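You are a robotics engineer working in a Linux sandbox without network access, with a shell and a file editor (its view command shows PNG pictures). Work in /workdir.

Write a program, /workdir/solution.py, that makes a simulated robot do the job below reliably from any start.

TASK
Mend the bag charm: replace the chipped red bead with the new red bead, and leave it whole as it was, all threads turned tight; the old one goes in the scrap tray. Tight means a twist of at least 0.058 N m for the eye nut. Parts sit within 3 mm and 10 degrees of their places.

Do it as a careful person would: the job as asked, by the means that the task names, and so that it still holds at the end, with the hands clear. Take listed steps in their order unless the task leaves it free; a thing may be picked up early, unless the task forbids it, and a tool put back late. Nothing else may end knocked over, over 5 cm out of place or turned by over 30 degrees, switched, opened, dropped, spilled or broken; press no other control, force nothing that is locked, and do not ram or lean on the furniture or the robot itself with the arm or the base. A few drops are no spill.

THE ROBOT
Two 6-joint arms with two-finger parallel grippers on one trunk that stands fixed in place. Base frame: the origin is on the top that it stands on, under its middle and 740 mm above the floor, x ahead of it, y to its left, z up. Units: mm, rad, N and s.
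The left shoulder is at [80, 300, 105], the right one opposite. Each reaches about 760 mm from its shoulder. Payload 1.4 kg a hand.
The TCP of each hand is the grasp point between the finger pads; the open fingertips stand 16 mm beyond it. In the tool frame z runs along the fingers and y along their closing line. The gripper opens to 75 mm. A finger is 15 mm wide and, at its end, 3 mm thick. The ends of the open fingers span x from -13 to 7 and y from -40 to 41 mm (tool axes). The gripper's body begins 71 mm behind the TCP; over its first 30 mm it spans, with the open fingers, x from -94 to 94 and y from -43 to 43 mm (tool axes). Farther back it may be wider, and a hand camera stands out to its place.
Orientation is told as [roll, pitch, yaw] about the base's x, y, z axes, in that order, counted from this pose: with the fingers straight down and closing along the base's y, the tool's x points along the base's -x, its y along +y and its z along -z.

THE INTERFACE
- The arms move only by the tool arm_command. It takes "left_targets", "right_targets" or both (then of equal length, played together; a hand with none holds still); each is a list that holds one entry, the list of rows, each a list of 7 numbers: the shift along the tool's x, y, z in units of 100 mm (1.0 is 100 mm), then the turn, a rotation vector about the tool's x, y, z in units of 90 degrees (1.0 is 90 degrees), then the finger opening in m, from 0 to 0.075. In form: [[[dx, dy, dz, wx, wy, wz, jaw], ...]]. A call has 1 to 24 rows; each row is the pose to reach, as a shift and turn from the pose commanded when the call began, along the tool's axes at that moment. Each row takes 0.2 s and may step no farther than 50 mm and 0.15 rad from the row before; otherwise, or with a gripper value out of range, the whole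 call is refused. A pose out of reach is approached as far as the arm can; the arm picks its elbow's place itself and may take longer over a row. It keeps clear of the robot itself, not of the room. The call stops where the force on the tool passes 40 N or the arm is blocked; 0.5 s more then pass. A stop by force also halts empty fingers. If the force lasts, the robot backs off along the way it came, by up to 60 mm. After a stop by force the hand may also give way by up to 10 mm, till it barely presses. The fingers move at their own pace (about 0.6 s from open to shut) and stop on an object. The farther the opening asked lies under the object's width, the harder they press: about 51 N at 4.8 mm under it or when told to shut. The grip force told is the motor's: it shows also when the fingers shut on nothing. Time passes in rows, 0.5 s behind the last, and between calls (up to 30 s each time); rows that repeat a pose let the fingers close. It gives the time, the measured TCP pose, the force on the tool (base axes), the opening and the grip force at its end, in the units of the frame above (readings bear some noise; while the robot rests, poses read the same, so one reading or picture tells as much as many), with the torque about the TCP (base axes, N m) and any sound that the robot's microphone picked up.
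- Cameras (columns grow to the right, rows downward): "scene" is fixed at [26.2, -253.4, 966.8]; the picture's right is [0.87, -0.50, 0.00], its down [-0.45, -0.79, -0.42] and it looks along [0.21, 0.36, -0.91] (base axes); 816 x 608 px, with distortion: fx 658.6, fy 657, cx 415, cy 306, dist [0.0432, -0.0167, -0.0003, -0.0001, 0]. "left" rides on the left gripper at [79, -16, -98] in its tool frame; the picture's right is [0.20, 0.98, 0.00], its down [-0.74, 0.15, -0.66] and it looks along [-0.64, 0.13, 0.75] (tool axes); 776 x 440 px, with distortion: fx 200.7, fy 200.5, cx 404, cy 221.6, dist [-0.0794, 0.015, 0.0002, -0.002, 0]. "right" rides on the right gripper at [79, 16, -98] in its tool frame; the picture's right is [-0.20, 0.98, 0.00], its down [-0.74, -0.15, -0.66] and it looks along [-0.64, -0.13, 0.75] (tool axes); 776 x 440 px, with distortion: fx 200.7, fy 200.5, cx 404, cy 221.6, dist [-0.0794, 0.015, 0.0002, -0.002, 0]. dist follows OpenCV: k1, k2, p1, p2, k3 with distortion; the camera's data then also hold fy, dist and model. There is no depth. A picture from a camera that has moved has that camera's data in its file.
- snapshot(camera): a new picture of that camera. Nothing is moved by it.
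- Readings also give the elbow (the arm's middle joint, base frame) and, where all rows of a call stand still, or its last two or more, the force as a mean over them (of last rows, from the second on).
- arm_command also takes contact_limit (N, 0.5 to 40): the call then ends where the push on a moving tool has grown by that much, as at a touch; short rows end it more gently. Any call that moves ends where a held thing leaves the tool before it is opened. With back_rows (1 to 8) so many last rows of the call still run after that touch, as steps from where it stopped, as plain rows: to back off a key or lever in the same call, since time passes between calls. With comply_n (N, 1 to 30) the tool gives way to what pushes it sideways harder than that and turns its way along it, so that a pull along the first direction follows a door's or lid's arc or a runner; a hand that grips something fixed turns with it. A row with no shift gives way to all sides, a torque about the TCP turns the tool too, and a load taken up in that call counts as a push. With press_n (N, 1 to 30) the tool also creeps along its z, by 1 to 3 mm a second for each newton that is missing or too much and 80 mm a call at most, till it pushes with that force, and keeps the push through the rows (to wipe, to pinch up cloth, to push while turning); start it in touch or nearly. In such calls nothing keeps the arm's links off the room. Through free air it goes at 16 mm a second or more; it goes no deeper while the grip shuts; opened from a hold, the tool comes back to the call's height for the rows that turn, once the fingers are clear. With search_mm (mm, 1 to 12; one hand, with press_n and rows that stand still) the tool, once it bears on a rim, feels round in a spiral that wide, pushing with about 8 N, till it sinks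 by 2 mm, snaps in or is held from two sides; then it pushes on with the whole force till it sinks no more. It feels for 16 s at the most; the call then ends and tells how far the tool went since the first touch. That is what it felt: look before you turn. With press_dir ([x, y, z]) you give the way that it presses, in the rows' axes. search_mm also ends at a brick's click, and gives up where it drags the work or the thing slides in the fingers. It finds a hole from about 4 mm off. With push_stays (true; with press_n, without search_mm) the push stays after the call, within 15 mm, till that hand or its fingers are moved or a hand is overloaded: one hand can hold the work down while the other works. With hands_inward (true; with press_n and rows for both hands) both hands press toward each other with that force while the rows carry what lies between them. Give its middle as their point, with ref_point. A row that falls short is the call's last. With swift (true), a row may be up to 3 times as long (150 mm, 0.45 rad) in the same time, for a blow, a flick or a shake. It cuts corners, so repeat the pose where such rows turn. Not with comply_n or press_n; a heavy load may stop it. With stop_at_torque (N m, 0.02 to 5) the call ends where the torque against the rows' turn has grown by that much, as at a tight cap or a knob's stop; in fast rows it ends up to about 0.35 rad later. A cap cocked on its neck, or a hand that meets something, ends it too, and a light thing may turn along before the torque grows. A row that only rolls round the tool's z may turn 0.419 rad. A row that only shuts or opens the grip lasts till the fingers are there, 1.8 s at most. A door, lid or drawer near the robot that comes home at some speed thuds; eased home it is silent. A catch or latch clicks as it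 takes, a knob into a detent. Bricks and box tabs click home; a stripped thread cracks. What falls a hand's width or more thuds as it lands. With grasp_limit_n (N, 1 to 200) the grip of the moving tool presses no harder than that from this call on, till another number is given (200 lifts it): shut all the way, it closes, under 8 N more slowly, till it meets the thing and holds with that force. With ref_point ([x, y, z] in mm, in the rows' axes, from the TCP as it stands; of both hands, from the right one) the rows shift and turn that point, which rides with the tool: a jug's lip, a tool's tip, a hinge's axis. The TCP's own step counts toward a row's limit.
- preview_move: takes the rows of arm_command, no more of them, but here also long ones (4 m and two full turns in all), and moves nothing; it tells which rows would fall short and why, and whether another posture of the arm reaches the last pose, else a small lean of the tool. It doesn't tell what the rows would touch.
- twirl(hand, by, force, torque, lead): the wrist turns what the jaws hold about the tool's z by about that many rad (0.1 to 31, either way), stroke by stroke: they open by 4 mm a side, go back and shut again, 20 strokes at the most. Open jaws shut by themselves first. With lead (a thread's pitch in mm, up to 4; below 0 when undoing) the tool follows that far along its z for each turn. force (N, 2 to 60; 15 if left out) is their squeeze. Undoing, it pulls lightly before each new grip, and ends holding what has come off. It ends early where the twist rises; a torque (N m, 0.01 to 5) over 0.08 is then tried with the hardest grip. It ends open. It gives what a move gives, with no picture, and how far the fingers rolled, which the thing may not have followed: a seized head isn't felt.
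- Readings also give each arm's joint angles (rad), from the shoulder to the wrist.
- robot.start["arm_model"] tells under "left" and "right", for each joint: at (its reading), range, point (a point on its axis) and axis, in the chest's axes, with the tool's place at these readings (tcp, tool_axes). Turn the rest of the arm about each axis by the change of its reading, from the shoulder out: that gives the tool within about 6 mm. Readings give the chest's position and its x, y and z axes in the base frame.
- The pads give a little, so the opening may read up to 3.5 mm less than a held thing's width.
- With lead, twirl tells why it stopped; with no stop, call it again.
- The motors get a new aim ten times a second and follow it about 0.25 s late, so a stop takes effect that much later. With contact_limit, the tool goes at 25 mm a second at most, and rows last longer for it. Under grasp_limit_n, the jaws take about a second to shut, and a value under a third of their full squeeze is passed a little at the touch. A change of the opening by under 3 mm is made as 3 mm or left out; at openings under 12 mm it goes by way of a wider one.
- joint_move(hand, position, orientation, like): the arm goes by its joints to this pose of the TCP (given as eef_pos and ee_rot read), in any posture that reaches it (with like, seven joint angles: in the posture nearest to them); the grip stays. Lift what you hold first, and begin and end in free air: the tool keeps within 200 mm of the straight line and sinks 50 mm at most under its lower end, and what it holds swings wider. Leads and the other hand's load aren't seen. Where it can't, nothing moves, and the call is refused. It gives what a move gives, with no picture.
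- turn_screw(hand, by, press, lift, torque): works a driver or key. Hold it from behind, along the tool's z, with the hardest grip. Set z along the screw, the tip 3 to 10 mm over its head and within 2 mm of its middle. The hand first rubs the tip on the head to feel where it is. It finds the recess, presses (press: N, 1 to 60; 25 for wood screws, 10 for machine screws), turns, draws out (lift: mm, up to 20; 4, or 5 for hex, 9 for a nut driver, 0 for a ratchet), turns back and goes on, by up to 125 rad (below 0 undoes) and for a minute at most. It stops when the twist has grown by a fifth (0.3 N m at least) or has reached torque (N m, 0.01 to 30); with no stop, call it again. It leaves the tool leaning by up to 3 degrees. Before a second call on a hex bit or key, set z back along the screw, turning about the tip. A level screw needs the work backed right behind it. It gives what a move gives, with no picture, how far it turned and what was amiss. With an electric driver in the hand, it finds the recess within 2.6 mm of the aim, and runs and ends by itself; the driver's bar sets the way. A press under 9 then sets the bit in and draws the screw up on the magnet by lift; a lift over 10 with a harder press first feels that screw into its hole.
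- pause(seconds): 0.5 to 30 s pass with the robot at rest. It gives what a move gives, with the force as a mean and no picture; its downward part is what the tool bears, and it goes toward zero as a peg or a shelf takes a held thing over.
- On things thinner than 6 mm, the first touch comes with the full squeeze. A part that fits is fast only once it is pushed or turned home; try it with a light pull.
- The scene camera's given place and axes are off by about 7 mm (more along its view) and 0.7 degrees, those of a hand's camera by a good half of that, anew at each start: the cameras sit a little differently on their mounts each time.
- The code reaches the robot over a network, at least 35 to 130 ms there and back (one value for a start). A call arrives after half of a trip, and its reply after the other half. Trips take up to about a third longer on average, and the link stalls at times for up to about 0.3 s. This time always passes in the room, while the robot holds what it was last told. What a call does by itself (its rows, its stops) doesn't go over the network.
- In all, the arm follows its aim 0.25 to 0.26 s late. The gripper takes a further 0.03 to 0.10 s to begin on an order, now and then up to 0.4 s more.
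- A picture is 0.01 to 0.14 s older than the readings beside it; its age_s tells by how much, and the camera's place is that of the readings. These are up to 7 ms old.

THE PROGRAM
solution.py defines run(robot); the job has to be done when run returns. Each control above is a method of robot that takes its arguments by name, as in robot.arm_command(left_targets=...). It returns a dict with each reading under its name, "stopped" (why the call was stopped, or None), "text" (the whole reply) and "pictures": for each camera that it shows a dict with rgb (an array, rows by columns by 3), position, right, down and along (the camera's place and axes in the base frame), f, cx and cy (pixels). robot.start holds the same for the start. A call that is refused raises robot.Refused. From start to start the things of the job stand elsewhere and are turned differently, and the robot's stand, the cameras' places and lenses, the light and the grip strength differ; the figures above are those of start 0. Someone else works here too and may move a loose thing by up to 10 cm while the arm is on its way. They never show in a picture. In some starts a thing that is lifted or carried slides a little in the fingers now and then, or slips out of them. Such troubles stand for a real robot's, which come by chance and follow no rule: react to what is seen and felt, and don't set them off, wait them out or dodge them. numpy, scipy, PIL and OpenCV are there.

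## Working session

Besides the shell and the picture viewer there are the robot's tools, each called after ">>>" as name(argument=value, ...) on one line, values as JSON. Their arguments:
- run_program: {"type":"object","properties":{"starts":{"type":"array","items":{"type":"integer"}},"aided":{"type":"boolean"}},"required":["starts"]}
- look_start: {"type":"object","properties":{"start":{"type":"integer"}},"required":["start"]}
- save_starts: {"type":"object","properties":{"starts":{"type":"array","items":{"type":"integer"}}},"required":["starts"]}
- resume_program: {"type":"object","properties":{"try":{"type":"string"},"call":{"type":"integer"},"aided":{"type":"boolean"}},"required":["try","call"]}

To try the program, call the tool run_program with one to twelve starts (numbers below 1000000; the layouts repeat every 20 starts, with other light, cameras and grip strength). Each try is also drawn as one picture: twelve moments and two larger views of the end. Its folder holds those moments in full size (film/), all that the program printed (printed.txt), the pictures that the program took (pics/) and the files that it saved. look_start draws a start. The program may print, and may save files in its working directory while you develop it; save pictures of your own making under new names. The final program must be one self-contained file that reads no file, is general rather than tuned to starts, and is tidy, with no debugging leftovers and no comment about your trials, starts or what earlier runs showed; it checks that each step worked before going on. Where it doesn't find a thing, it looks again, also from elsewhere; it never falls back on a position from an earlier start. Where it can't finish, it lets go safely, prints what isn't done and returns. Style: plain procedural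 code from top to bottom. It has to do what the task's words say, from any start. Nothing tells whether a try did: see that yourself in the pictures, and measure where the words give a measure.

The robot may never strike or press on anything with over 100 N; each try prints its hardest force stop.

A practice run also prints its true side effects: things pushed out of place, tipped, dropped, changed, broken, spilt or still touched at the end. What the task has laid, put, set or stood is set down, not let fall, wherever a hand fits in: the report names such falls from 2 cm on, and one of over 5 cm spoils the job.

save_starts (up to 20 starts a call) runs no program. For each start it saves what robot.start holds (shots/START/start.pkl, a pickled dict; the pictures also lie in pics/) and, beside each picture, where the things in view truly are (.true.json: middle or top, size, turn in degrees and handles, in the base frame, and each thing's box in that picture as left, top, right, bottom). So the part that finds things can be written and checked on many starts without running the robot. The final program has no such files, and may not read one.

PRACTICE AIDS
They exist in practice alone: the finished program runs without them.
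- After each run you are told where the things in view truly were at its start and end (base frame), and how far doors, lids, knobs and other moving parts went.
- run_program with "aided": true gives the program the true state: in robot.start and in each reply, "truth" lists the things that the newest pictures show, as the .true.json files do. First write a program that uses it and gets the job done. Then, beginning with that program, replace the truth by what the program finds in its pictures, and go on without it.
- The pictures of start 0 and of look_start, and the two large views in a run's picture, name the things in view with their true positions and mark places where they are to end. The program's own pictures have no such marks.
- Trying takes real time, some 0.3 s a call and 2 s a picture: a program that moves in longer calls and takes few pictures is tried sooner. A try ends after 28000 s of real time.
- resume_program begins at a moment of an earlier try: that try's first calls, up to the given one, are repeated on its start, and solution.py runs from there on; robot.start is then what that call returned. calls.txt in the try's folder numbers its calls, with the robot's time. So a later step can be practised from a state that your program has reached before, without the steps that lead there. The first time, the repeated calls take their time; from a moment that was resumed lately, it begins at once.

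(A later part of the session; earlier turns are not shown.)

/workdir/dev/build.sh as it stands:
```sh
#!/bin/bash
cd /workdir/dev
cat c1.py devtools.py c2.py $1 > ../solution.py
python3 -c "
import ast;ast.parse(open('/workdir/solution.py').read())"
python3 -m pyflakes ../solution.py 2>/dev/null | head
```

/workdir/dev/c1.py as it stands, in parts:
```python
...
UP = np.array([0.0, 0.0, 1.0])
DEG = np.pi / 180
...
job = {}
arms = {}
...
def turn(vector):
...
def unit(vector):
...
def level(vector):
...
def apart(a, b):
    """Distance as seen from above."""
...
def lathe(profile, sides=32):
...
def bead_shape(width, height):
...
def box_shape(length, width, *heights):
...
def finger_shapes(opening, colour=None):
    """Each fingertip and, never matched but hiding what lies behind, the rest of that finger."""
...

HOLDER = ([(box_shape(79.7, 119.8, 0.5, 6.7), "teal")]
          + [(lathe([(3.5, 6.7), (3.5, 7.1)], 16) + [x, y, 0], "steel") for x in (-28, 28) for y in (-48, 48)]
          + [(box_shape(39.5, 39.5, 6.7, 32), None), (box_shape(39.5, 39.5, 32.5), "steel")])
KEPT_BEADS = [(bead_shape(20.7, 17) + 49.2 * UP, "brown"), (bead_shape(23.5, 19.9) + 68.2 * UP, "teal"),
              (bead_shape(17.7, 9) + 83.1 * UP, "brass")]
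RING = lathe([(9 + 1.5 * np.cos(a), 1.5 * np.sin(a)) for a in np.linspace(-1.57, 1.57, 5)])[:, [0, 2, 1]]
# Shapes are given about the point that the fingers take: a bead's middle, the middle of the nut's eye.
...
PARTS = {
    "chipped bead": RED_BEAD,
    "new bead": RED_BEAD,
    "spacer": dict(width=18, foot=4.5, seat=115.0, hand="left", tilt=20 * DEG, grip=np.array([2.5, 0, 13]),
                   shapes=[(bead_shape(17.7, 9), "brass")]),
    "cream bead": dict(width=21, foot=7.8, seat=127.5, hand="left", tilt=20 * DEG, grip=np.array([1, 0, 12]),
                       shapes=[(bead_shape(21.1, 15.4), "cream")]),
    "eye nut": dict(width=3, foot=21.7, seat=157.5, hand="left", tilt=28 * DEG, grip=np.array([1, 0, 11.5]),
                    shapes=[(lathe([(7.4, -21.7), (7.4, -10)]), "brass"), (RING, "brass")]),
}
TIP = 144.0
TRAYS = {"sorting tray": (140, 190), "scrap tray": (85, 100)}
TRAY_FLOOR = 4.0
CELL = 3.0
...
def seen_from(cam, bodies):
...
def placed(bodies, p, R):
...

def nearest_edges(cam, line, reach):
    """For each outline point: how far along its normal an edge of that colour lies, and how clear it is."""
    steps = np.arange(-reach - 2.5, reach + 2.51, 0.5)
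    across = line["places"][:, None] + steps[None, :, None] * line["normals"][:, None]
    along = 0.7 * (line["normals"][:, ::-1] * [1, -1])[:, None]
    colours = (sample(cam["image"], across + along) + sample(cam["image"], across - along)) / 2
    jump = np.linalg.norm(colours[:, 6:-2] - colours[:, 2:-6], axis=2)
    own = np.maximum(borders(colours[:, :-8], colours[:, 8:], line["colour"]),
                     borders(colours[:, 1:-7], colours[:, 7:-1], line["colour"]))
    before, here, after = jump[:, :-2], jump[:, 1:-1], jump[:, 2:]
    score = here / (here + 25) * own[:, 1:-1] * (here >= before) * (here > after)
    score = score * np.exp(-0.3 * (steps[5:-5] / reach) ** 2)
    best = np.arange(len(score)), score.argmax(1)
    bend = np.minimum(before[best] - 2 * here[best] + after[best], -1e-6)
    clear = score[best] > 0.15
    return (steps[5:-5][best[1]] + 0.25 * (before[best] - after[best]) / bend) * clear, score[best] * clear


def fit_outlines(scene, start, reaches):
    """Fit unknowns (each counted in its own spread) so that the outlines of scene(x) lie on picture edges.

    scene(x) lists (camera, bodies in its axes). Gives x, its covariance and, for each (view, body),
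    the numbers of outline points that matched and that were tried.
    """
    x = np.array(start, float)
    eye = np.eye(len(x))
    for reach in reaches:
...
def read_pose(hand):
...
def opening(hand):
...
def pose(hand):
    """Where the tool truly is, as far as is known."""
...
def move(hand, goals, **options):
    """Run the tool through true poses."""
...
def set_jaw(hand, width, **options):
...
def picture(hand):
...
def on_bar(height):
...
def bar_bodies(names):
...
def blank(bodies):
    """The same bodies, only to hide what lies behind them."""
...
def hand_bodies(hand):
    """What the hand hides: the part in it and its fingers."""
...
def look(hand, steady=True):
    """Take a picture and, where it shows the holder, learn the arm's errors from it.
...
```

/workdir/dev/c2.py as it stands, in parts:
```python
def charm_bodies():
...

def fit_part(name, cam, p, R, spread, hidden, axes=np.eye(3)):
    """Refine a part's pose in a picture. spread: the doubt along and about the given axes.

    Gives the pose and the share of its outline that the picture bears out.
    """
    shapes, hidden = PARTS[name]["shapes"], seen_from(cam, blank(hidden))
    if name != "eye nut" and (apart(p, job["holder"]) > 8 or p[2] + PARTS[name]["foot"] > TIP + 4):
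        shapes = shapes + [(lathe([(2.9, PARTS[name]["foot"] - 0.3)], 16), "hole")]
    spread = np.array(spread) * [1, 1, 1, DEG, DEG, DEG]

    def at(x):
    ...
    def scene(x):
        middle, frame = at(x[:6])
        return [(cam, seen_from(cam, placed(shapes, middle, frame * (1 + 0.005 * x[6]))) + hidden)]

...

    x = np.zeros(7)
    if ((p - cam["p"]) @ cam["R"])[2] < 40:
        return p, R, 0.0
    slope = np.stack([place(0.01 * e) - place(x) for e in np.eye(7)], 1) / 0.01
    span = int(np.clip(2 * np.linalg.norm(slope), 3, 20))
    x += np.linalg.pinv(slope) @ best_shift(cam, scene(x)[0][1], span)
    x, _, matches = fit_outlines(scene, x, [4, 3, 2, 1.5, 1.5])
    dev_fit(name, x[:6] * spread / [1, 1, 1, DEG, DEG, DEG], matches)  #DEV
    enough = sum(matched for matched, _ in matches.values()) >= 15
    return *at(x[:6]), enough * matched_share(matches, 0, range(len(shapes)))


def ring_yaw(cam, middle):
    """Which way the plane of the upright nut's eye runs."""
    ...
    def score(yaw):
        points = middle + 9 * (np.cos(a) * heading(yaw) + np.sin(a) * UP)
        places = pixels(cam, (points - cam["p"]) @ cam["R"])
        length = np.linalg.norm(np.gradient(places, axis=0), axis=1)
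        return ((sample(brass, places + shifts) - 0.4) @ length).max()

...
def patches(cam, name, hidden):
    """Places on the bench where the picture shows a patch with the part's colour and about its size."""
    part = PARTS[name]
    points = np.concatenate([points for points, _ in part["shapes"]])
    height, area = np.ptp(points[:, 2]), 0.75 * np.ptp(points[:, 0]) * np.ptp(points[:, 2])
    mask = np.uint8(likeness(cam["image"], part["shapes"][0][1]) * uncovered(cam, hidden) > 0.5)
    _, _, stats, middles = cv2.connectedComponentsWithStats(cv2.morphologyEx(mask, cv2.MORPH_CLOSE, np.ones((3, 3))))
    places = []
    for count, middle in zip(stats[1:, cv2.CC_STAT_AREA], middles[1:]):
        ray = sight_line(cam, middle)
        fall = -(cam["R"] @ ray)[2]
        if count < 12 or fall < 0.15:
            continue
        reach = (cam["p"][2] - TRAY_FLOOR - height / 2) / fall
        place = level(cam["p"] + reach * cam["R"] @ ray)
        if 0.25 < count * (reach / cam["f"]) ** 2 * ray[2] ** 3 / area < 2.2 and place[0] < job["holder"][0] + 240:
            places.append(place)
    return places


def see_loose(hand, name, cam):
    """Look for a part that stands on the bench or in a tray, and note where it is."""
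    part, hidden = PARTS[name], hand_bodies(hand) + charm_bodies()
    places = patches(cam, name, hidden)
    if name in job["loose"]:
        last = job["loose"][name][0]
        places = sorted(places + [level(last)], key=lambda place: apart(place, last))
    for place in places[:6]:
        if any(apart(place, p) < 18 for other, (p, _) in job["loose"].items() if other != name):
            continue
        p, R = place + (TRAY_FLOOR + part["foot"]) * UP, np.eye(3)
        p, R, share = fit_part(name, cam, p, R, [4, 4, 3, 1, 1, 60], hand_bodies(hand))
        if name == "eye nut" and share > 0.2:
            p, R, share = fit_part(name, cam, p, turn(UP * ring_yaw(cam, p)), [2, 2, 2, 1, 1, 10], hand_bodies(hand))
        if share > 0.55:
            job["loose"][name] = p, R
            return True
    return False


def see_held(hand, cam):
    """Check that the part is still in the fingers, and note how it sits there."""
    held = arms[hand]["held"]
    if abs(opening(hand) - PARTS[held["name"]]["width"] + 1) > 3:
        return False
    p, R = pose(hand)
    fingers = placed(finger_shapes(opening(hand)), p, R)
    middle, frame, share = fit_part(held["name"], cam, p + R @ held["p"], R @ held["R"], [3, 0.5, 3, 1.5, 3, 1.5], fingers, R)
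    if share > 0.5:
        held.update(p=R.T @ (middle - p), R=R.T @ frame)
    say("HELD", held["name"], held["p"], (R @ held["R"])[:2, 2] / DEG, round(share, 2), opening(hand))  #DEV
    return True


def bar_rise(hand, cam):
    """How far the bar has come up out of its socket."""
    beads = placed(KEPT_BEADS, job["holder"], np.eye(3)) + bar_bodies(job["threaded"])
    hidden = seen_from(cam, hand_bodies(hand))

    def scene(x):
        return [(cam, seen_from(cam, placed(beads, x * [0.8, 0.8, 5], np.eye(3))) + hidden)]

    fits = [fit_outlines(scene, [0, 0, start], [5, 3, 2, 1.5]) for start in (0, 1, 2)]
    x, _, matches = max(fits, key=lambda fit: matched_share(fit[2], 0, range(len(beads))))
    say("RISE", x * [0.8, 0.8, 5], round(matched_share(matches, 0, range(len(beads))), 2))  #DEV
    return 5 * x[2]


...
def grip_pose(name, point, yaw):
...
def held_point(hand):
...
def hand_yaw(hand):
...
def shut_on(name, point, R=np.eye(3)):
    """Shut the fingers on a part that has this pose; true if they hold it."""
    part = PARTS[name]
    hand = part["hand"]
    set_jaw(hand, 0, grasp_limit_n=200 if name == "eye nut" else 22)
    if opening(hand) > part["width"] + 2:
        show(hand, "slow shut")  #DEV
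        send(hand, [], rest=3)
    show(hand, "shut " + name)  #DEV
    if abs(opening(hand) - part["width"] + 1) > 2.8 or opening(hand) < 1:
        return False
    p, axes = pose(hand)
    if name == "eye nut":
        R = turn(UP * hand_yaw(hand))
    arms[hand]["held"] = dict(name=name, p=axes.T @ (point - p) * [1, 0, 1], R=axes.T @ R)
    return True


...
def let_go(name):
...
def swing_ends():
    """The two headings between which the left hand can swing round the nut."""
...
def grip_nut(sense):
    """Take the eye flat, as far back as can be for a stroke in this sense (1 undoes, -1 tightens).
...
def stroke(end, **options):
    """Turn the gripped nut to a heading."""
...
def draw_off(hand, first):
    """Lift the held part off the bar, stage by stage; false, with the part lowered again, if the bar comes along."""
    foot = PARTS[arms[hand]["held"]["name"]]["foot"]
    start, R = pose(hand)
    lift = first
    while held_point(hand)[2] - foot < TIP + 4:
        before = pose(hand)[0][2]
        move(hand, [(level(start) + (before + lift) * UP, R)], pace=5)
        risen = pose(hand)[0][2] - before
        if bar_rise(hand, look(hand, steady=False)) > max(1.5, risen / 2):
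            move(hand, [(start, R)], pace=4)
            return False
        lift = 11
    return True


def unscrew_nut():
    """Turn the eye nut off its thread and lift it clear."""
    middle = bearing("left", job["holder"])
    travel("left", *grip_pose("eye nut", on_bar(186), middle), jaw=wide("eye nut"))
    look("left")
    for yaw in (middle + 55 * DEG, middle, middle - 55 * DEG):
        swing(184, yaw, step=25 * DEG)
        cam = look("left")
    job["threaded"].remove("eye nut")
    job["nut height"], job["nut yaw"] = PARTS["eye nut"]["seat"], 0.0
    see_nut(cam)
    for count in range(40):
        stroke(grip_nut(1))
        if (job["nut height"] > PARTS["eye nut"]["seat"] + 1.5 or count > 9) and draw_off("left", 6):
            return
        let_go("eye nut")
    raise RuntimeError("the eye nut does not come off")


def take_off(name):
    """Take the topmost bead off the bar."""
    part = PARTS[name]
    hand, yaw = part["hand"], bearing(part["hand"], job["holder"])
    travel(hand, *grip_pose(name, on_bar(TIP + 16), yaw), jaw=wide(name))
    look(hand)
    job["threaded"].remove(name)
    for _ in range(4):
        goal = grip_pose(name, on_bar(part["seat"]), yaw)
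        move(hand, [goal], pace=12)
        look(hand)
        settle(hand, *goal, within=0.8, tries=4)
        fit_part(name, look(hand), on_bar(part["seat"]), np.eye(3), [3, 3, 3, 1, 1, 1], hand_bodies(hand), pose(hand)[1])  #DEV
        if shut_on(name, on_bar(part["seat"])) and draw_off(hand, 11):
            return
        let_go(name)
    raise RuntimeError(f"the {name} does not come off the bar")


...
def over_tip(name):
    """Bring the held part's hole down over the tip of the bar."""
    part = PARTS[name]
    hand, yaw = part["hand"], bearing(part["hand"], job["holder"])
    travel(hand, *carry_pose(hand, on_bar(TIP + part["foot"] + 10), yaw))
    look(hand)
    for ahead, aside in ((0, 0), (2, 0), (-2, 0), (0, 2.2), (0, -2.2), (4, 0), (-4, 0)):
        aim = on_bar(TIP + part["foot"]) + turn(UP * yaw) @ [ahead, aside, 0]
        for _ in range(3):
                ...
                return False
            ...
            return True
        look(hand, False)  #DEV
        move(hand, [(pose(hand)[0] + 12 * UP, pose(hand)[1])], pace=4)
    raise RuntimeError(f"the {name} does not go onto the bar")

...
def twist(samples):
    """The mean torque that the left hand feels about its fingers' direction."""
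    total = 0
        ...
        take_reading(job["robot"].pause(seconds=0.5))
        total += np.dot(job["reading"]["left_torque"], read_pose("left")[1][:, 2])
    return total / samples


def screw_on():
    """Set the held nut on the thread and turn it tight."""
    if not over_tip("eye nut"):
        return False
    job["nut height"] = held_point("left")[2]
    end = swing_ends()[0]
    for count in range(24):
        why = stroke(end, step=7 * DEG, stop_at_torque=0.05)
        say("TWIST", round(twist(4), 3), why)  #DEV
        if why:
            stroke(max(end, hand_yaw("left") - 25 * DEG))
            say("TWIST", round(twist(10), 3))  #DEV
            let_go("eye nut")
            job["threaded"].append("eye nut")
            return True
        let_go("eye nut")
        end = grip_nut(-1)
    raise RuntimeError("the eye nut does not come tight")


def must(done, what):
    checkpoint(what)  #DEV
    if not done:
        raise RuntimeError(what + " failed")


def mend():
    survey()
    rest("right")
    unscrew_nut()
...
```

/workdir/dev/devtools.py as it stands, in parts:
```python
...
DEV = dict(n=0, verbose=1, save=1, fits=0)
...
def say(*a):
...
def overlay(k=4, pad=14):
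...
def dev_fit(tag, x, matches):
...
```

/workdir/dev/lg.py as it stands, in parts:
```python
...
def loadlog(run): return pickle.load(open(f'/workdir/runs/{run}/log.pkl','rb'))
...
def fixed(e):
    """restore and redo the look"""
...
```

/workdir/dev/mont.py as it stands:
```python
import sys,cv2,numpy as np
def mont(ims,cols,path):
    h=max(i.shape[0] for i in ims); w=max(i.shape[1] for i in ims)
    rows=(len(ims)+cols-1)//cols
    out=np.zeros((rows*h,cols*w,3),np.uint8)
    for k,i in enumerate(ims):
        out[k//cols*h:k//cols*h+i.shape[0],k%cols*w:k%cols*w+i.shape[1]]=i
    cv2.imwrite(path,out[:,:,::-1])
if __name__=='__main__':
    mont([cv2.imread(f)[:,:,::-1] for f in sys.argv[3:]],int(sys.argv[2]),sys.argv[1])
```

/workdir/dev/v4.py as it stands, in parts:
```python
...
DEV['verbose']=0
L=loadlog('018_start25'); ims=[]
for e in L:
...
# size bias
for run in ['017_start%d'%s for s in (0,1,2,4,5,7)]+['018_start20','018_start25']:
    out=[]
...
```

View /tmp/a.png

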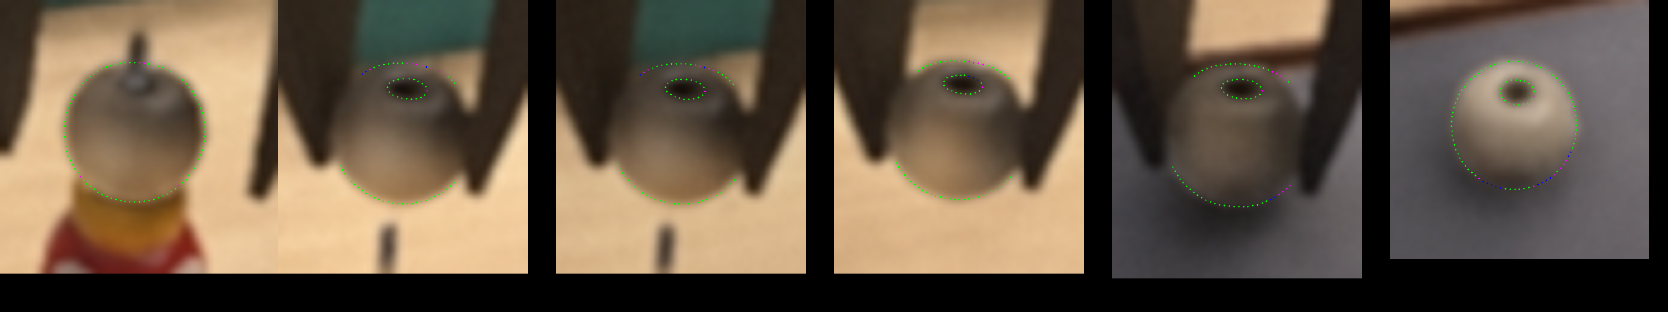

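```bash
cd /workdir/dev; cat > v5.py <<'E'
from lg import *
import lg
DEV['verbose']=0
src=open('c1.py').read(); a=src.index('def nearest_edges('); b=src.index('def fit_outlines(')
base=src[a:b]
data=[]
for run in ['017_start%d'%s for s in (0,1,2,4,5,7)]+['018_start20','018_start25']:
    for e in loadlog(run)[4:12]:
        if e['arms']['left']['held'] or e['hand']!='left': continue
        cam=fixed(e); data.append((run,cam,copy.deepcopy(dict(job,last_fit=0)),copy.deepcopy(arms)))
for g in (1.0,1.6,2.2):
    code=base.replace("    jump = np.linalg.norm(colours[:, 6:-2] - colours[:, 2:-6], axis=2)\n","    light = (colours.clip(0) / 150) ** %f * 150/%f\n    jump = np.linalg.norm(light[:, 6:-2] - light[:, 2:-6], axis=2)\n"%(g,g**.5))
    exec(code,lg.__dict__)
    res={}
    for run,cam,j,ar in data:
        job.update(j); arms.update(ar); row=[]
        for name,keep in (('eye nut',[0]),('cream bead',[0]),('chipped bead',[0])):
            sh=PARTS[name]['shapes']; p=on_bar(PARTS[name]['seat']); ray=unit(p-cam['p'])
            Rn=turn(UP*ring_yaw(cam,p)) if name=='eye nut' else np.eye(3)
            hid=hand_bodies('left')+(bar_bodies(['spacer','cream bead']) if name=='chipped bead' else [(q@np.eye(3)+on_bar(157.5),c) for q,c in PARTS['eye nut']['shapes'][:1]] if name=='cream bead' else [])
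            def scene(x): return [(cam,seen_from(cam,placed([(q,c if i in keep else None) for i,(q,c) in enumerate(sh)],p+x[:3]*1.5+ray*x[3]*20,Rn)+blank(hid)))]
            x,cov,m=fit_outlines(scene,np.zeros(4),[4,3,2,1.5,1.5,1.5])
            row.append((x[:3]*1.5+ray*x[3]*20)@ray/np.linalg.norm(p-cam['p'])*100)
        res.setdefault(run,[]).append(row)
    A=np.concatenate(list(res.values())); print(g,np.median(A,0),1.48*np.median(abs(A-np.median(A,0)),0)); print(np.array([np.median(v,0) for v in res.values()]).T)
E
python3 v5.py
```

```text
1.0 [1.97 1.6  1.56] [1.84 1.44 0.77]
[[0.44 0.95 1.83 2.48 1.68 1.04 2.36 2.64]
 [1.32 1.86 2.13 0.76 1.3  0.87 2.39 1.54]
 [0.96 1.01 1.54 1.6  1.68 1.41 1.84 1.66]]
1.6 [0.04 1.69 0.42] [1.78 1.36 0.73]
[[-1.   -0.29  0.37  0.83  0.07 -0.03  0.37 -0.06]
 [ 1.15  1.7   2.2   1.02  1.63  1.1   2.41  1.64]
 [-0.07  0.12  0.49  0.51  0.44  0.49  0.81  0.26]]
2.2 [-0.92  1.62 -0.31] [1.72 1.09 0.61]
[[-2.02 -1.04 -0.52 -0.54 -1.06 -0.72 -0.8  -1.37]
 [ 1.01  1.51  2.26  1.22  2.31  1.24  2.62  1.62]
 [-0.68 -0.36 -0.26 -0.2  -0.43 -0.13 -0.18 -0.63]]
```

```bash
cd /workdir/dev; python3 - <<'E'
s=open('c1.py').read()
s=s.replace("    jump = np.linalg.norm(colours[:, 6:-2] - colours[:, 2:-6], axis=2)\n","    light = colours ** 2 / 200\n    jump = np.linalg.norm(light[:, 6:-2] - light[:, 2:-6], axis=2)\n")
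open('c1.py','w').write(s)
E
cat > v6.py <<'E'
from lg import *
import lg
DEV['verbose']=0
# free dims: plate length, width, top height, block side, block height; bead widths and heights
data=[]
for run in ['017_start%d'%s for s in (0,1,2,4,5,7)]+['018_start20','018_start25']:
    for e in loadlog(run)[1:12]:
        if e['arms']['left']['held'] or 'holder' not in e['job']: continue
        cam=fixed(e)
        if cam['fixed']: data.append((run,e['hand'],cam,copy.deepcopy(dict(job,last_fit=0)),copy.deepcopy(arms)))
n0=np.array([80,120,6.7,40,32.5, 21,49.2,24,68.2,18,83.1,27,98.8,18,115,21,127.5,28,48])
def bodies(d):
    return ([(box_shape(d[0],d[1],0.5,d[2]),'teal')]+[(lathe([(3.5,d[2]),(3.5,d[2]+.4)],16)+[x,y,0],'steel') for x in (-d[17],d[17]) for y in (-d[18],d[18])]+[(box_shape(d[3],d[3],6.7,32),None),(box_shape(d[3],d[3],d[4]),'steel')]
     +[(bead_shape(d[5],17)+d[6]*UP,'brown'),(bead_shape(d[7],19.9)+d[8]*UP,'teal'),(bead_shape(d[9],9)+d[10]*UP,'brass'),(bead_shape(d[11],22.6)+d[12]*UP,'red'),(bead_shape(d[13],9)+d[14]*UP,'brass'),(bead_shape(d[15],15.4)+d[16]*UP,'cream')])
out=[]
runs=sorted(set(d[0] for d in data))
for run in runs:
    D=[d for d in data if d[0]==run][:7]; views=[]
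    for _,h,cam,j,ar in D:
        job.update(j); arms.update(ar); views.append((cam,hand_bodies(h)+blank(bar_bodies(['eye nut']))))
    sd=np.ones(len(n0)); sd[1]=0.001
    def scene(x):
        B=placed(bodies(n0+sd*x[:len(n0)]),job['holder'],turn(UP*job['holder_yaw'])); V=[]
        for k,(cam,hid) in enumerate(views):
            y=x[len(n0)+6*k:][:6]; c=dict(cam,p=cam['p']+y[:3]*3,R=turn(y[3:]*DEG)@cam['R'])
            V.append((cam,seen_from(c,B)+seen_from(cam,hid)))
        return V
    x,_,m=fit_outlines(scene,np.zeros(len(n0)+6*len(views)),[3,2,1.5,1.5]); out.append(n0+sd*x[:len(n0)])
print(np.mean(out,0)); print(np.std(out,0))
E
time python3 v6.py
```

```text
[ 79.66 120.     7.11  38.87  32.92  21.06  49.31  23.81  68.06  17.69  83.12  26.9   98.66  17.8  115.31  20.72 127.33  28.01  48.  ]
[0.15 0.   0.07 0.22 0.2  0.1  0.17 0.05 0.11 0.2  0.2  0.06 0.14 0.17 0.13 0.08 0.28 0.07 0.11]
real	0m16.949s
user	0m20.317s
sys	0m0.417s
```

```bash
cd /workdir/dev; python3 - <<'E'
s=open('c1.py').read()
s=s.replace('box_shape(79.7, 119.8, 0.5, 6.7)','box_shape(79.7, 120, 0.5, 7.1)').replace('[(3.5, 6.7), (3.5, 7.1)]','[(3.5, 7.1), (3.5, 7.5)]')
s=s.replace('(box_shape(39.5, 39.5, 6.7, 32), None), (box_shape(39.5, 39.5, 32.5), "steel")','(box_shape(39.5, 39.5, 7.1, 32.4), None), (box_shape(39, 39, 32.9), "steel")')
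s=s.replace('(bead_shape(20.7, 17) + 49.2 * UP, "brown"), (bead_shape(23.5, 19.9) + 68.2 * UP, "teal")','(bead_shape(21, 17) + 49.3 * UP, "brown"), (bead_shape(23.8, 19.9) + 68.1 * UP, "teal")')
s=s.replace('seat=115.0','seat=115.2').replace('seat=127.5','seat=127.4').replace('bead_shape(21.1, 15.4)','bead_shape(20.8, 15.4)')
open('c1.py','w').write(s)
E
cat > v7.py <<'E'
from lg import *
DEV['verbose']=0
out=[];ims=[]
for run in ['017_start%d'%s for s in (0,1,2,4,5,7)]+['018_start20','018_start25']:
    views=[]
    for e in loadlog(run)[4:10]:
        if e['arms']['left']['held'] or e['hand']!='left' or e['n']>19: continue
        cam=fixed(e); views.append((cam,hand_bodies('left')))
    n0=np.array([7.4,135.8,147.5,9,157.5,0,0,90])
    def scene(x):
        d=n0+x[:8]*[1,1,1,1,1,1,1,8]
        ring=lathe([(d[3] + 1.5 * np.cos(a), 1.5 * np.sin(a)) for a in np.linspace(-1.57, 1.57, 5)])[:, [0, 2, 1]]+d[4]*UP
        B=placed([(lathe([(d[0],d[1]),(d[0],d[2])]),'brass'),(ring,'brass')],job['holder']+[d[5],d[6],0],turn(UP*(d[7]*DEG+job['holder_yaw'])))
        return [(cam,seen_from(dict(cam,p=cam['p']+x[8+3*k:11+3*k]*.3),B)+seen_from(cam,hid)) for k,(cam,hid) in enumerate(views)]
    x,_,m=fit_outlines(scene,np.zeros(8+3*len(views)),[4,3,2,1.5,1.5]); out.append(n0+x[:8]*[1,1,1,1,1,1,1,8]); ims.append(overlay())
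print(np.array(out)); print(np.mean(out,0))
mont([cv2.resize(i,None,fx=.7,fy=.7) for i in (ims[0],ims[3])],1,'/tmp/a.png')
E
time python3 v7.py
```

```text
[[  7.51 135.95 146.71   8.36 157.75  -0.31  -0.11  90.23]
 [  7.46 135.96 146.87   8.37 157.84  -0.31   0.05  90.17]
 [  7.46 135.81 146.64   8.33 157.65  -0.49   0.    89.89]
 [  7.44 135.67 146.64   8.41 157.64  -0.04   0.    90.65]
 [  7.45 135.62 146.54   8.34 157.65   0.18   0.05  91.41]
 [  7.5  136.18 147.04   8.33 157.96  -0.05   0.06  90.68]
 [  7.42 136.02 147.05   8.26 157.87  -0.27   0.08  89.45]
 [  7.44 135.25 146.05   8.24 157.18   0.03   0.25  89.3 ]]
[  7.46 135.81 146.69   8.33 157.69  -0.16   0.05  90.22]
real	0m4.699s
user	0m4.828s
sys	0m0.109s
```

View /tmp/a.png

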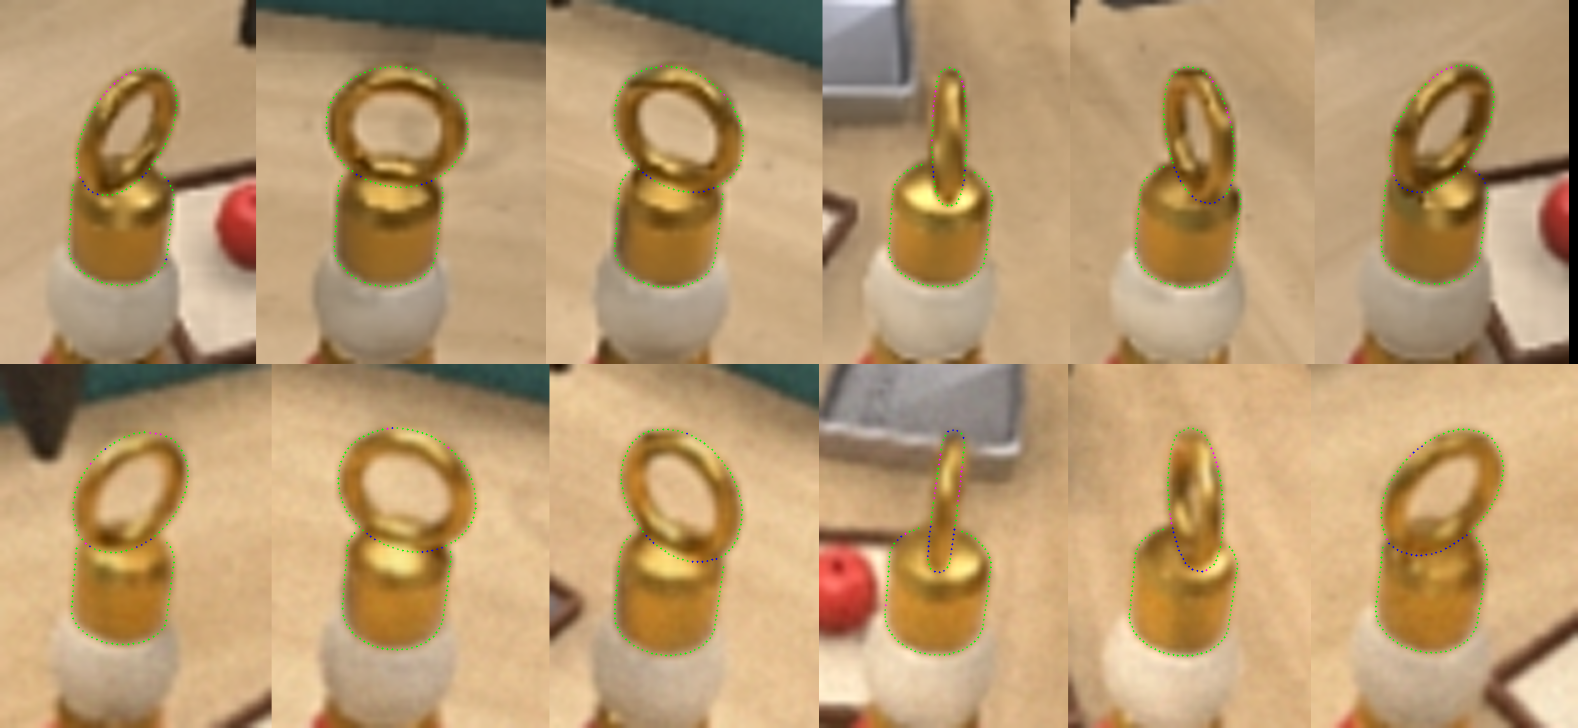

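```bash
cd /workdir/dev; python3 - <<'E'
s=open('c1.py').read()
s=s.replace('RING = lathe([(9 + 1.5','RING = lathe([(8.35 + 1.5')
s=s.replace('foot=21.7, seat=157.5','foot=21.9, seat=157.7').replace('[(7.4, -21.7), (7.4, -10)]','[(7.45, -21.9), (7.45, -11)]')
open('c1.py','w').write(s)
s=open('c2.py').read()
s=s.replace('''def fit_part(name, cam, p, R, spread, hidden, axes=np.eye(3)):
    """Refine a part's pose in a picture. spread: the doubt along and about the given axes.
''','''def fit_part(name, cam, p, R, spread, hidden, axes=np.eye(3), size_doubt=0.015):
    """Refine a part's pose in a picture. spread: the doubt in mm along, and in degrees about, the given axes.
''')
s=s.replace("(1 + 0.005 * x[6])","(1 + size_doubt * x[6])")
s=s.replace('''dev_fit(name, x[:6] * spread / [1, 1, 1, DEG, DEG, DEG], matches)''','''dev_fit(name, np.r_[x[:6] * spread / [1, 1, 1, DEG, DEG, DEG], x[6] * size_doubt * 100], matches)''')
s=s.replace("middle + 9 * (np.cos(a)","middle + 8.35 * (np.cos(a)")
s=s.replace('''    _, _, stats, middles = cv2.connectedComponentsWithStats(cv2.morphologyEx(mask, cv2.MORPH_CLOSE, np.ones((3, 3))))
''','''    for operation in (cv2.MORPH_CLOSE, cv2.MORPH_OPEN):
        mask = cv2.morphologyEx(mask, operation, np.ones((3, 3)))
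    _, _, stats, middles = cv2.connectedComponentsWithStats(mask)
''')
a=s.index('def see_loose('); b=s.index('def bar_rise(')
s=s[:a]+'''def see_loose(hand, name, cam):
    """Look for a part that stands on the bench or in a tray, and note where it is."""
    part, hidden = PARTS[name], hand_bodies(hand)
    guesses = [(place + (TRAY_FLOOR + part["foot"]) * UP, 2.5) for place in patches(cam, name, hidden + charm_bodies())]
    if name in job["loose"]:
        last = job["loose"][name][0]
        guesses = sorted(guesses + [(last, 1.2)], key=lambda guess: apart(guess[0], last))
    for p, doubt in guesses[:6]:
        if any(apart(p, place) < 18 for other, (place, _) in job["loose"].items() if other != name):
            continue
        R = turn(UP * ring_yaw(cam, p)) if name == "eye nut" else np.eye(3)
        p, R, share = fit_part(name, cam, p, R, [2.5 * doubt, 2.5 * doubt, doubt, 1, 1, 15], hidden)
        if share > 0.55:
            job["loose"][name] = p, R
            say("LOOSE", name, p - job["holder"], round(share, 2))  #DEV
            return True
    return False


def see_held(hand, cam):
    """Check that the part is still in the fingers, and note how it sits there."""
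    held = arms[hand]["held"]
    if abs(opening(hand) - PARTS[held["name"]]["width"] + 1) > 3 or opening(hand) < 1:
        return False
    p, R = pose(hand)
    middle, frame, share = fit_part(held["name"], cam, p + R @ held["p"], R @ held["R"], [2, 0.5, 3, 1, 2, 1],
                                    placed(finger_shapes(opening(hand)), p, R), turn(UP * hand_yaw(hand)), 0.06)
    if share > 0.5:
        held.update(p=R.T @ (middle - p), R=R.T @ frame)
    say("HELD", held["name"], held["p"], (R @ held["R"])[:2, 2] / DEG, round(share, 2), opening(hand))  #DEV
    return True


'''+s[b:]
s=s.replace('''set_jaw(hand, 0, grasp_limit_n=200 if name == "eye nut" else 22)''','''set_jaw(hand, 0)''')
s=s.replace('''        before = pose(hand)[0][2]
        move(hand, [(level(start) + (before + lift) * UP, R)], pace=5)
        risen = pose(hand)[0][2] - before
        if bar_rise(hand, look(hand, steady=False)) > max(1.5, risen / 2):
            move(hand, [(start, R)], pace=4)
            return False
        lift = 11
''','''        move(hand, [(level(start) + (pose(hand)[0][2] + lift) * UP, R)], pace=5)
        say("LIFTED", pose(hand)[0] - start)  #DEV
        if bar_rise(hand, look(hand, steady=False)) > 2:
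            move(hand, [(start, R)], pace=4)
            return False
        lift = 10
''')
s=s.replace('draw_off("left", 6)','draw_off("left", 7)').replace('draw_off(hand, 11)','draw_off(hand, 10)')
s=s.replace('''    for ahead, aside in ((0, 0), (2, 0), (-2, 0), (0, 2.2), (0, -2.2), (4, 0), (-4, 0)):''','''    for ahead, aside in ((0, 0), (0, 0), (2.5, 0), (-2.5, 0), (0, 2.5), (0, -2.5), (5, 0), (-5, 0)):''')
s=s.replace('''        look(hand, False)  #DEV
''','''        # The part rests on the tip, and its height there tells how far along the line of sight it sits.
        cam = look(hand, steady=False)
        if not see_held(hand, cam):
            return False
        ray = unit(held_point(hand) - cam["p"])
        say("ON TIP", held_point(hand) - aim, ray)  #DEV
        arms[hand]["held"]["p"] += pose(hand)[1].T @ ray * np.clip((aim[2] - held_point(hand)[2]) / ray[2], -4, 4)
''')
a=s.index('def screw_on('); b=s.index('def must(')
s=s[:a]+'''def screw_on():
    """Set the held nut on the thread and turn it tight."""
    if not over_tip("eye nut"):
        return False
    job["nut height"] = held_point("left")[2]
    end, friction = swing_ends()[0], []
    for _ in range(30):
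        stopped = stroke(end, stop_at_torque=0.05)
        while stopped and hand_yaw("left") - end > 5 * DEG:
            stroke(max(end, hand_yaw("left") - 12 * DEG))
            felt = twist(6)
            say("TWIST", round(felt, 3), np.round(friction, 3))  #DEV
            if friction and felt - np.median(friction) > TIGHT:
                break
        felt = twist(4)
        say("TWIST", round(felt, 3), stopped)  #DEV
        if friction and felt - np.median(friction) > TIGHT - 0.01:
            print(f"The eye nut took a twist of {twist(10) - np.median(friction):.2f} N m.")
            let_go("eye nut")
            move("left", [grip_pose("eye nut", on_bar(186), hand_yaw("left"))], pace=12)
            job["threaded"].append("eye nut")
            return True
        friction.append(felt)
        let_go("eye nut")
        end = grip_nut(-1)
    raise RuntimeError("the eye nut does not come tight")


'''+s[b:]
s=s.replace('''    return total / samples
''','''    return total / samples / np.cos(PARTS["eye nut"]["tilt"])
''').replace('''"""The mean torque that the left hand feels about its fingers' direction."""''','''"""The mean twist about the bar that the left wrist feels, its own friction included."""''')
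s=s.replace('total += np.dot(job["reading"]["left_torque"], read_pose("left")[1][:, 2])','total -= np.dot(job["reading"]["left_torque"], read_pose("left")[1][:, 2])')
open('c2.py','w').write(s)
s=open('c1.py').read()
s=s.replace('TIP = 144.0\n','TIP = 144.0\nTIGHT = 0.11\n')
open('c1.py','w').write(s)
E
grep -h "tool z" ../runs/01[0-6]_start3/printed.txt | head -8 | cut -c1-120; ./build.sh
```

```text
[  84.4 c70] 50 yaw -47.8 [-0.03  -0.049  0.052] tool z -0.044 [-2.7, -0.2, 0.7] 2.9 51.7
[  94.3 c79] 55 yaw -53.3 [-0.055 -0.087  0.049] tool z -0.033 [-0.9, 0.0, 0.3] 2.9 51.8
[ 104.2 c88] 60 yaw -57.7 [-0.065 -0.055  0.056] tool z -0.049 [-1.6, 0.7, 0.6] 2.9 52.0
[ 114.2 c97] 65 yaw -62.9 [-0.016 -0.041  0.054] tool z -0.040 [1.1, -1.5, -0.1] 2.9 51.5
[ 124.2 c106] 70 yaw -68.4 [-0.061 -0.094  0.064] tool z -0.038 [-1.6, -0.6, 0.1] 2.9 52.1
[ 134.2 c115] 75 yaw -72.9 [-0.041 -0.074  0.066] tool z -0.042 [-0.9, -1.3, -0.5] 2.9 51.7
[ 144.2 c124] 80 yaw -78.1 [-0.03  -0.094  0.076] tool z -0.043 [-0.5, 0.0, -0.2] 2.9 52.1
[ 154.1 c133] 85 yaw -82.7 [-0.018 -0.06   0.076] tool z -0.052 [-0.5, 0.4, 0.3] 2.9 51.9
```

>>> run_program(starts=[20,25,27,29])

```text
start 20: the program ran to its end; ended at 203 s after 125 calls; force stops 0; side effects: none; picture: runs/019_start20/film.png
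truly, at the start (base frame, mm): wooden bead middle [205.0, 100.0, 50.0], turned -90.0 degrees; turquoise bead middle [205.0, 100.0, 69.0], turned -90.0 degrees; brass spacer bead middle [205.0, 100.0, 83.0], turned -90.0 degrees; red bead middle [263.0, -41.0, 16.0], turned -116.0 degrees; brass spacer bead middle [205.0, 100.0, 115.0], turned -90.0 degrees; cream bead middle [205.0, 100.0, 128.0], turned -90.0 degrees; eye nut middle [205.0, 100.0, 152.0], turned -90.0 degrees; chipped red bead middle [205.0, 100.0, 99.0], turned -90.0 degrees; bead sorting tray middle [235.0, 295.0, 5.0], turned -90.0 degrees; scrap tray middle [230.0, -160.0, 9.0], turned -90.0 degrees; leaflet middle [577.0, 100.0, 203.0], turned -90.0 degrees; charm bar middle [205.0, 100.0, 80.0], turned -90.0 degrees; new bead tray middle [263.0, -41.0, 5.0], turned -116.0 degrees
truly, at the end (base frame, mm): wooden bead middle [205.0, 100.0, 50.0], turned -83.0 degrees; turquoise bead middle [205.0, 100.0, 69.0], turned -83.0 degrees; brass spacer bead middle [205.0, 100.0, 83.0], turned -83.0 degrees; red bead middle [263.0, -41.0, 16.0], turned -116.0 degrees; brass spacer bead middle [205.0, 100.0, 115.0], turned -82.0 degrees; cream bead middle [205.0, 100.0, 128.0], turned -82.0 degrees; eye nut middle [264.0, 232.0, 20.0], turned -63.0 degrees; chipped red bead middle [205.0, 100.0, 99.0], turned -82.0 degrees; charm scrap top [230.0, -160.0, 4.0], turned -90.0 degrees; bead sorting tray middle [235.0, 295.0, 5.0], turned -90.0 degrees; charm bar middle [205.0, 100.0, 80.0], turned -88.0 degrees; scrap tray middle [230.0, -160.0, 9.0], turned -90.0 degrees; new bead tray middle [263.0, -41.0, 5.0], turned -116.0 degrees; leaflet middle [577.0, 100.0, 203.0], turned -90.0 degrees
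Not done: parking the nut failed

start 25: the program ran to its end; ended at 193 s after 120 calls; force stops 0; side effects: none; picture: runs/019_start25/film.png
truly, at the start (base frame, mm): wooden bead middle [255.0, 150.0, 50.0], turned -90.0 degrees; turquoise bead middle [255.0, 150.0, 69.0], turned -90.0 degrees; red bead middle [301.0, 12.0, 16.0], turned -66.0 degrees; brass spacer bead middle [255.0, 150.0, 115.0], turned -90.0 degrees; cream bead middle [255.0, 150.0, 128.0], turned -90.0 degrees; eye nut middle [255.0, 150.0, 152.0], turned -90.0 degrees; chipped red bead middle [255.0, 150.0, 99.0], turned -90.0 degrees; charm scrap top [280.0, -110.0, 4.0], turned -90.0 degrees; bead sorting tray middle [285.0, 345.0, 5.0], turned -90.0 degrees; charm bar middle [255.0, 150.0, 80.0], turned -90.0 degrees; scrap tray middle [280.0, -110.0, 9.0], turned -90.0 degrees; leaflet middle [615.0, 172.0, 203.0], turned -90.0 degrees; new bead tray middle [301.0, 12.0, 5.0], turned -66.0 degrees
truly, at the end (base frame, mm): wooden bead middle [255.0, 150.0, 50.0], turned -82.0 degrees; turquoise bead middle [255.0, 150.0, 69.0], turned -82.0 degrees; brass spacer bead middle [255.0, 150.0, 83.0], turned -82.0 degrees; red bead middle [301.0, 12.0, 16.0], turned -66.0 degrees; brass spacer bead middle [255.0, 150.0, 115.0], turned -81.0 degrees; cream bead middle [255.0, 150.0, 128.0], turned -79.0 degrees; eye nut middle [283.0, 279.0, 20.0], turned -41.0 degrees; chipped red bead middle [255.0, 150.0, 99.0], turned -81.0 degrees; charm scrap top [280.0, -110.0, 4.0], turned -90.0 degrees; bead sorting tray middle [285.0, 345.0, 5.0], turned -90.0 degrees; charm bar middle [255.0, 150.0, 80.0], turned -88.0 degrees; new bead tray middle [301.0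, 12.0, 5.0], turned -66.0 degrees; scrap tray middle [280.0, -110.0, 9.0], turned -90.0 degrees; leaflet middle [615.0, 172.0, 203.0], turned -90.0 degrees
Not done: parking the nut failed

start 27: the program ran to its end; ended at 247 s after 184 calls; force stops 0; side effects: none; picture: runs/019_start27/film.png
truly, at the start (base frame, mm): wooden bead middle [255.0, 100.0, 50.0], turned -90.0 degrees; turquoise bead middle [255.0, 100.0, 69.0], turned -90.0 degrees; brass spacer bead middle [255.0, 100.0, 83.0], turned -90.0 degrees; red bead middle [330.0, -32.0, 16.0], turned -88.0 degrees; brass spacer bead middle [255.0, 100.0, 115.0], turned -90.0 degrees; cream bead middle [255.0, 100.0, 128.0], turned -90.0 degrees; eye nut middle [255.0, 100.0, 152.0], turned -90.0 degrees; chipped red bead middle [255.0, 100.0, 99.0], turned -90.0 degrees; charm scrap top [151.0, 65.0, 4.0], turned 173.0 degrees; bead sorting tray middle [285.0, 295.0, 5.0], turned -90.0 degrees; charm bar middle [255.0, 100.0, 80.0], turned -90.0 degrees; new bead tray middle [330.0, -32.0, 5.0], turned -88.0 degrees; leaflet middle [627.0, 100.0, 203.0], turned -90.0 degrees; scrap tray middle [151.0, 65.0, 9.0], turned 173.0 degrees
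truly, at the end (base frame, mm): wooden bead middle [255.0, 100.0, 50.0], turned -82.0 degrees; turquoise bead middle [255.0, 100.0, 69.0], turned -82.0 degrees; brass spacer bead middle [255.0, 100.0, 83.0], turned -82.0 degrees; red bead middle [330.0, -32.0, 16.0], turned -88.0 degrees; brass spacer bead middle [285.0, 309.0, 9.0], turned -69.0 degrees; cream bead middle [324.0, 272.0, 12.0], turned -77.0 degrees; eye nut middle [282.0, 230.0, 20.0], turned -53.0 degrees; chipped red bead middle [255.0, 100.0, 99.0], turned -81.0 degrees; charm scrap top [151.0, 65.0, 4.0], turned 173.0 degrees; bead sorting tray middle [285.0, 294.0, 5.0], turned -90.0 degrees; charm bar middle [255.0, 100.0, 80.0], turned -90.0 degrees; scrap tray middle [151.0, 65.0, 9.0], turned 173.0 degrees; new bead tray middle [330.0, -32.0, 5.0], turned -88.0 degrees; leaflet middle [627.0, 100.0, 203.0], turned -90.0 degrees
Not done: parking the spacer failed

start 29: the program ran to its end; ended at 207 s after 135 calls; force stops 0; side effects: none; picture: runs/019_start29/film.png
truly, at the start (base frame, mm): wooden bead middle [255.0, 0.0, 50.0], turned -90.0 degrees; turquoise bead middle [255.0, 0.0, 69.0], turned -90.0 degrees; brass spacer bead middle [255.0, 0.0, 83.0], turned -90.0 degrees; red bead middle [335.0, -138.0, 16.0], turned -97.0 degrees; brass spacer bead middle [255.0, 0.0, 115.0], turned -90.0 degrees; cream bead middle [255.0, 0.0, 128.0], turned -90.0 degrees; eye nut middle [255.0, 0.0, 152.0], turned -90.0 degrees; chipped red bead middle [255.0, 0.0, 99.0], turned -90.0 degrees; charm scrap top [280.0, -260.0, 4.0], turned -90.0 degrees; scrap tray middle [280.0, -260.0, 9.0], turned -90.0 degrees; bead sorting tray middle [285.0, 195.0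, 5.0], turned -90.0 degrees; new bead tray middle [335.0, -138.0, 5.0], turned -97.0 degrees; charm bar middle [255.0, 0.0, 80.0], turned -90.0 degrees; leaflet middle [627.0, 0.0, 203.0], turned -90.0 degrees
truly, at the end (base frame, mm): wooden bead middle [255.0, 0.0, 50.0], turned -82.0 degrees; turquoise bead middle [255.0, 0.0, 69.0], turned -82.0 degrees; brass spacer bead middle [255.0, 0.0, 83.0], turned -82.0 degrees; red bead middle [335.0, -138.0, 16.0], turned -97.0 degrees; brass spacer bead middle [255.0, 0.0, 115.0], turned -82.0 degrees; cream bead middle [255.0, 0.0, 128.0], turned -81.0 degrees; eye nut middle [255.0, 131.0, 20.0], turned -84.0 degrees; chipped red bead middle [255.0, 0.0, 99.0], turned -81.0 degrees; charm scrap top [280.0, -260.0, 4.0], turned -90.0 degrees; bead sorting tray middle [285.0, 195.0, 5.0], turned -90.0 degrees; charm bar middle [255.0, 0.0, 80.0], turned -88.0 degrees; scrap tray middle [280.0, -260.0, 9.0], turned -90.0 degrees; new bead tray middle [335.0, -138.0, 5.0], turned -97.0 degrees; leaflet middle [627.0, 0.0, 203.0], turned -90.0 degrees
Not done: parking the nut failed
```

```bash
cd /workdir/runs; for s in 20; do echo == $s; grep -v "FIT look\|shut eye\|turned\|FIT eye\|NUT\|RECT" 019_start$s/say.txt | cut -c1-150 | tail -130; done
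```

```text
== 20
[   2.0 c2] FIT fingers [-1.24 -0.75  2.59] 0.0:28/29 0.1:35/37
[   2.0 c3] TRAY sorting tray [ 21. 195.   0.] 2 True
[   4.7 c5] FIT fingers [-2.03  1.3   3.4 ] 0.0:35/36 0.1:25/25
[   4.7 c6] TRAY scrap tray [  36. -252.    0.] 2 True
[   4.7 c6] FIT new bead [-0.82 -3.03 -0.41  0.1  -0.06 -6.4   0.19] 0.0:61/64 0.1:11/12
[   4.7 c6] LOOSE new bead [  62.68 -138.48   14.89] 0.94
[ 112.1 c61] LIFTED [ 1.2  -1.09  2.31]
[ 112.1 c62] RISE [ 0.03 -0.9   2.65] 0.72
[ 126.7 c70] LIFTED [-0.02 -0.85  4.22]
[ 126.7 c71] RISE [-0.15 -0.83  4.79] 0.69
[ 141.3 c79] LIFTED [-0.11 -0.67  4.52]
[ 141.3 c80] RISE [-0.21 -0.93  5.46] 0.72
[ 156.3 c88] LIFTED [ 0.36 -0.76  4.44]
[ 156.3 c89] RISE [-0.12 -1.09  5.77] 0.65
[ 171.3 c98] LIFTED [ 0.78 -0.21  3.03]
[ 171.3 c99] RISE [-0.24 -0.68  3.32] 0.7
[ 186.2 c107] LIFTED [-0.43  0.89  7.34]
[ 186.2 c108] RISE [-0.24 -0.39  0.47] 0.71
[ 187.7 c109] LIFTED [ 0.54 -2.24 16.85]
[ 187.7 c110] RISE [ 0.08 -0.44  0.01] 0.73
[ 187.7 c111] HELD eye nut [ 0.9   0.2  10.67] [-0.17 -0.37] 0.86 2.9
[ 191.6 c113] HELD eye nut [ 1.15  0.16 11.01] [-0.54  1.26] 0.87 2.9
[ 191.6 c113] TRAY sorting tray [ 21. 198.   0.] 2 True
[ 193.8 c115] HELD eye nut [ 1.17  0.13 10.92] [-0.15  0.36] 0.57 2.9
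[ 199.1 c121] TOUCH [44.64 40.69 39.27 37.77 36.7  36.58 36.37] [-4.6, 0.3, 2.8]
[ 199.9 c122] PUT eye nut [ 54.29 135.4   26.51]
[ 202.4 c125] CHECKPOINT parking the nut 125
```

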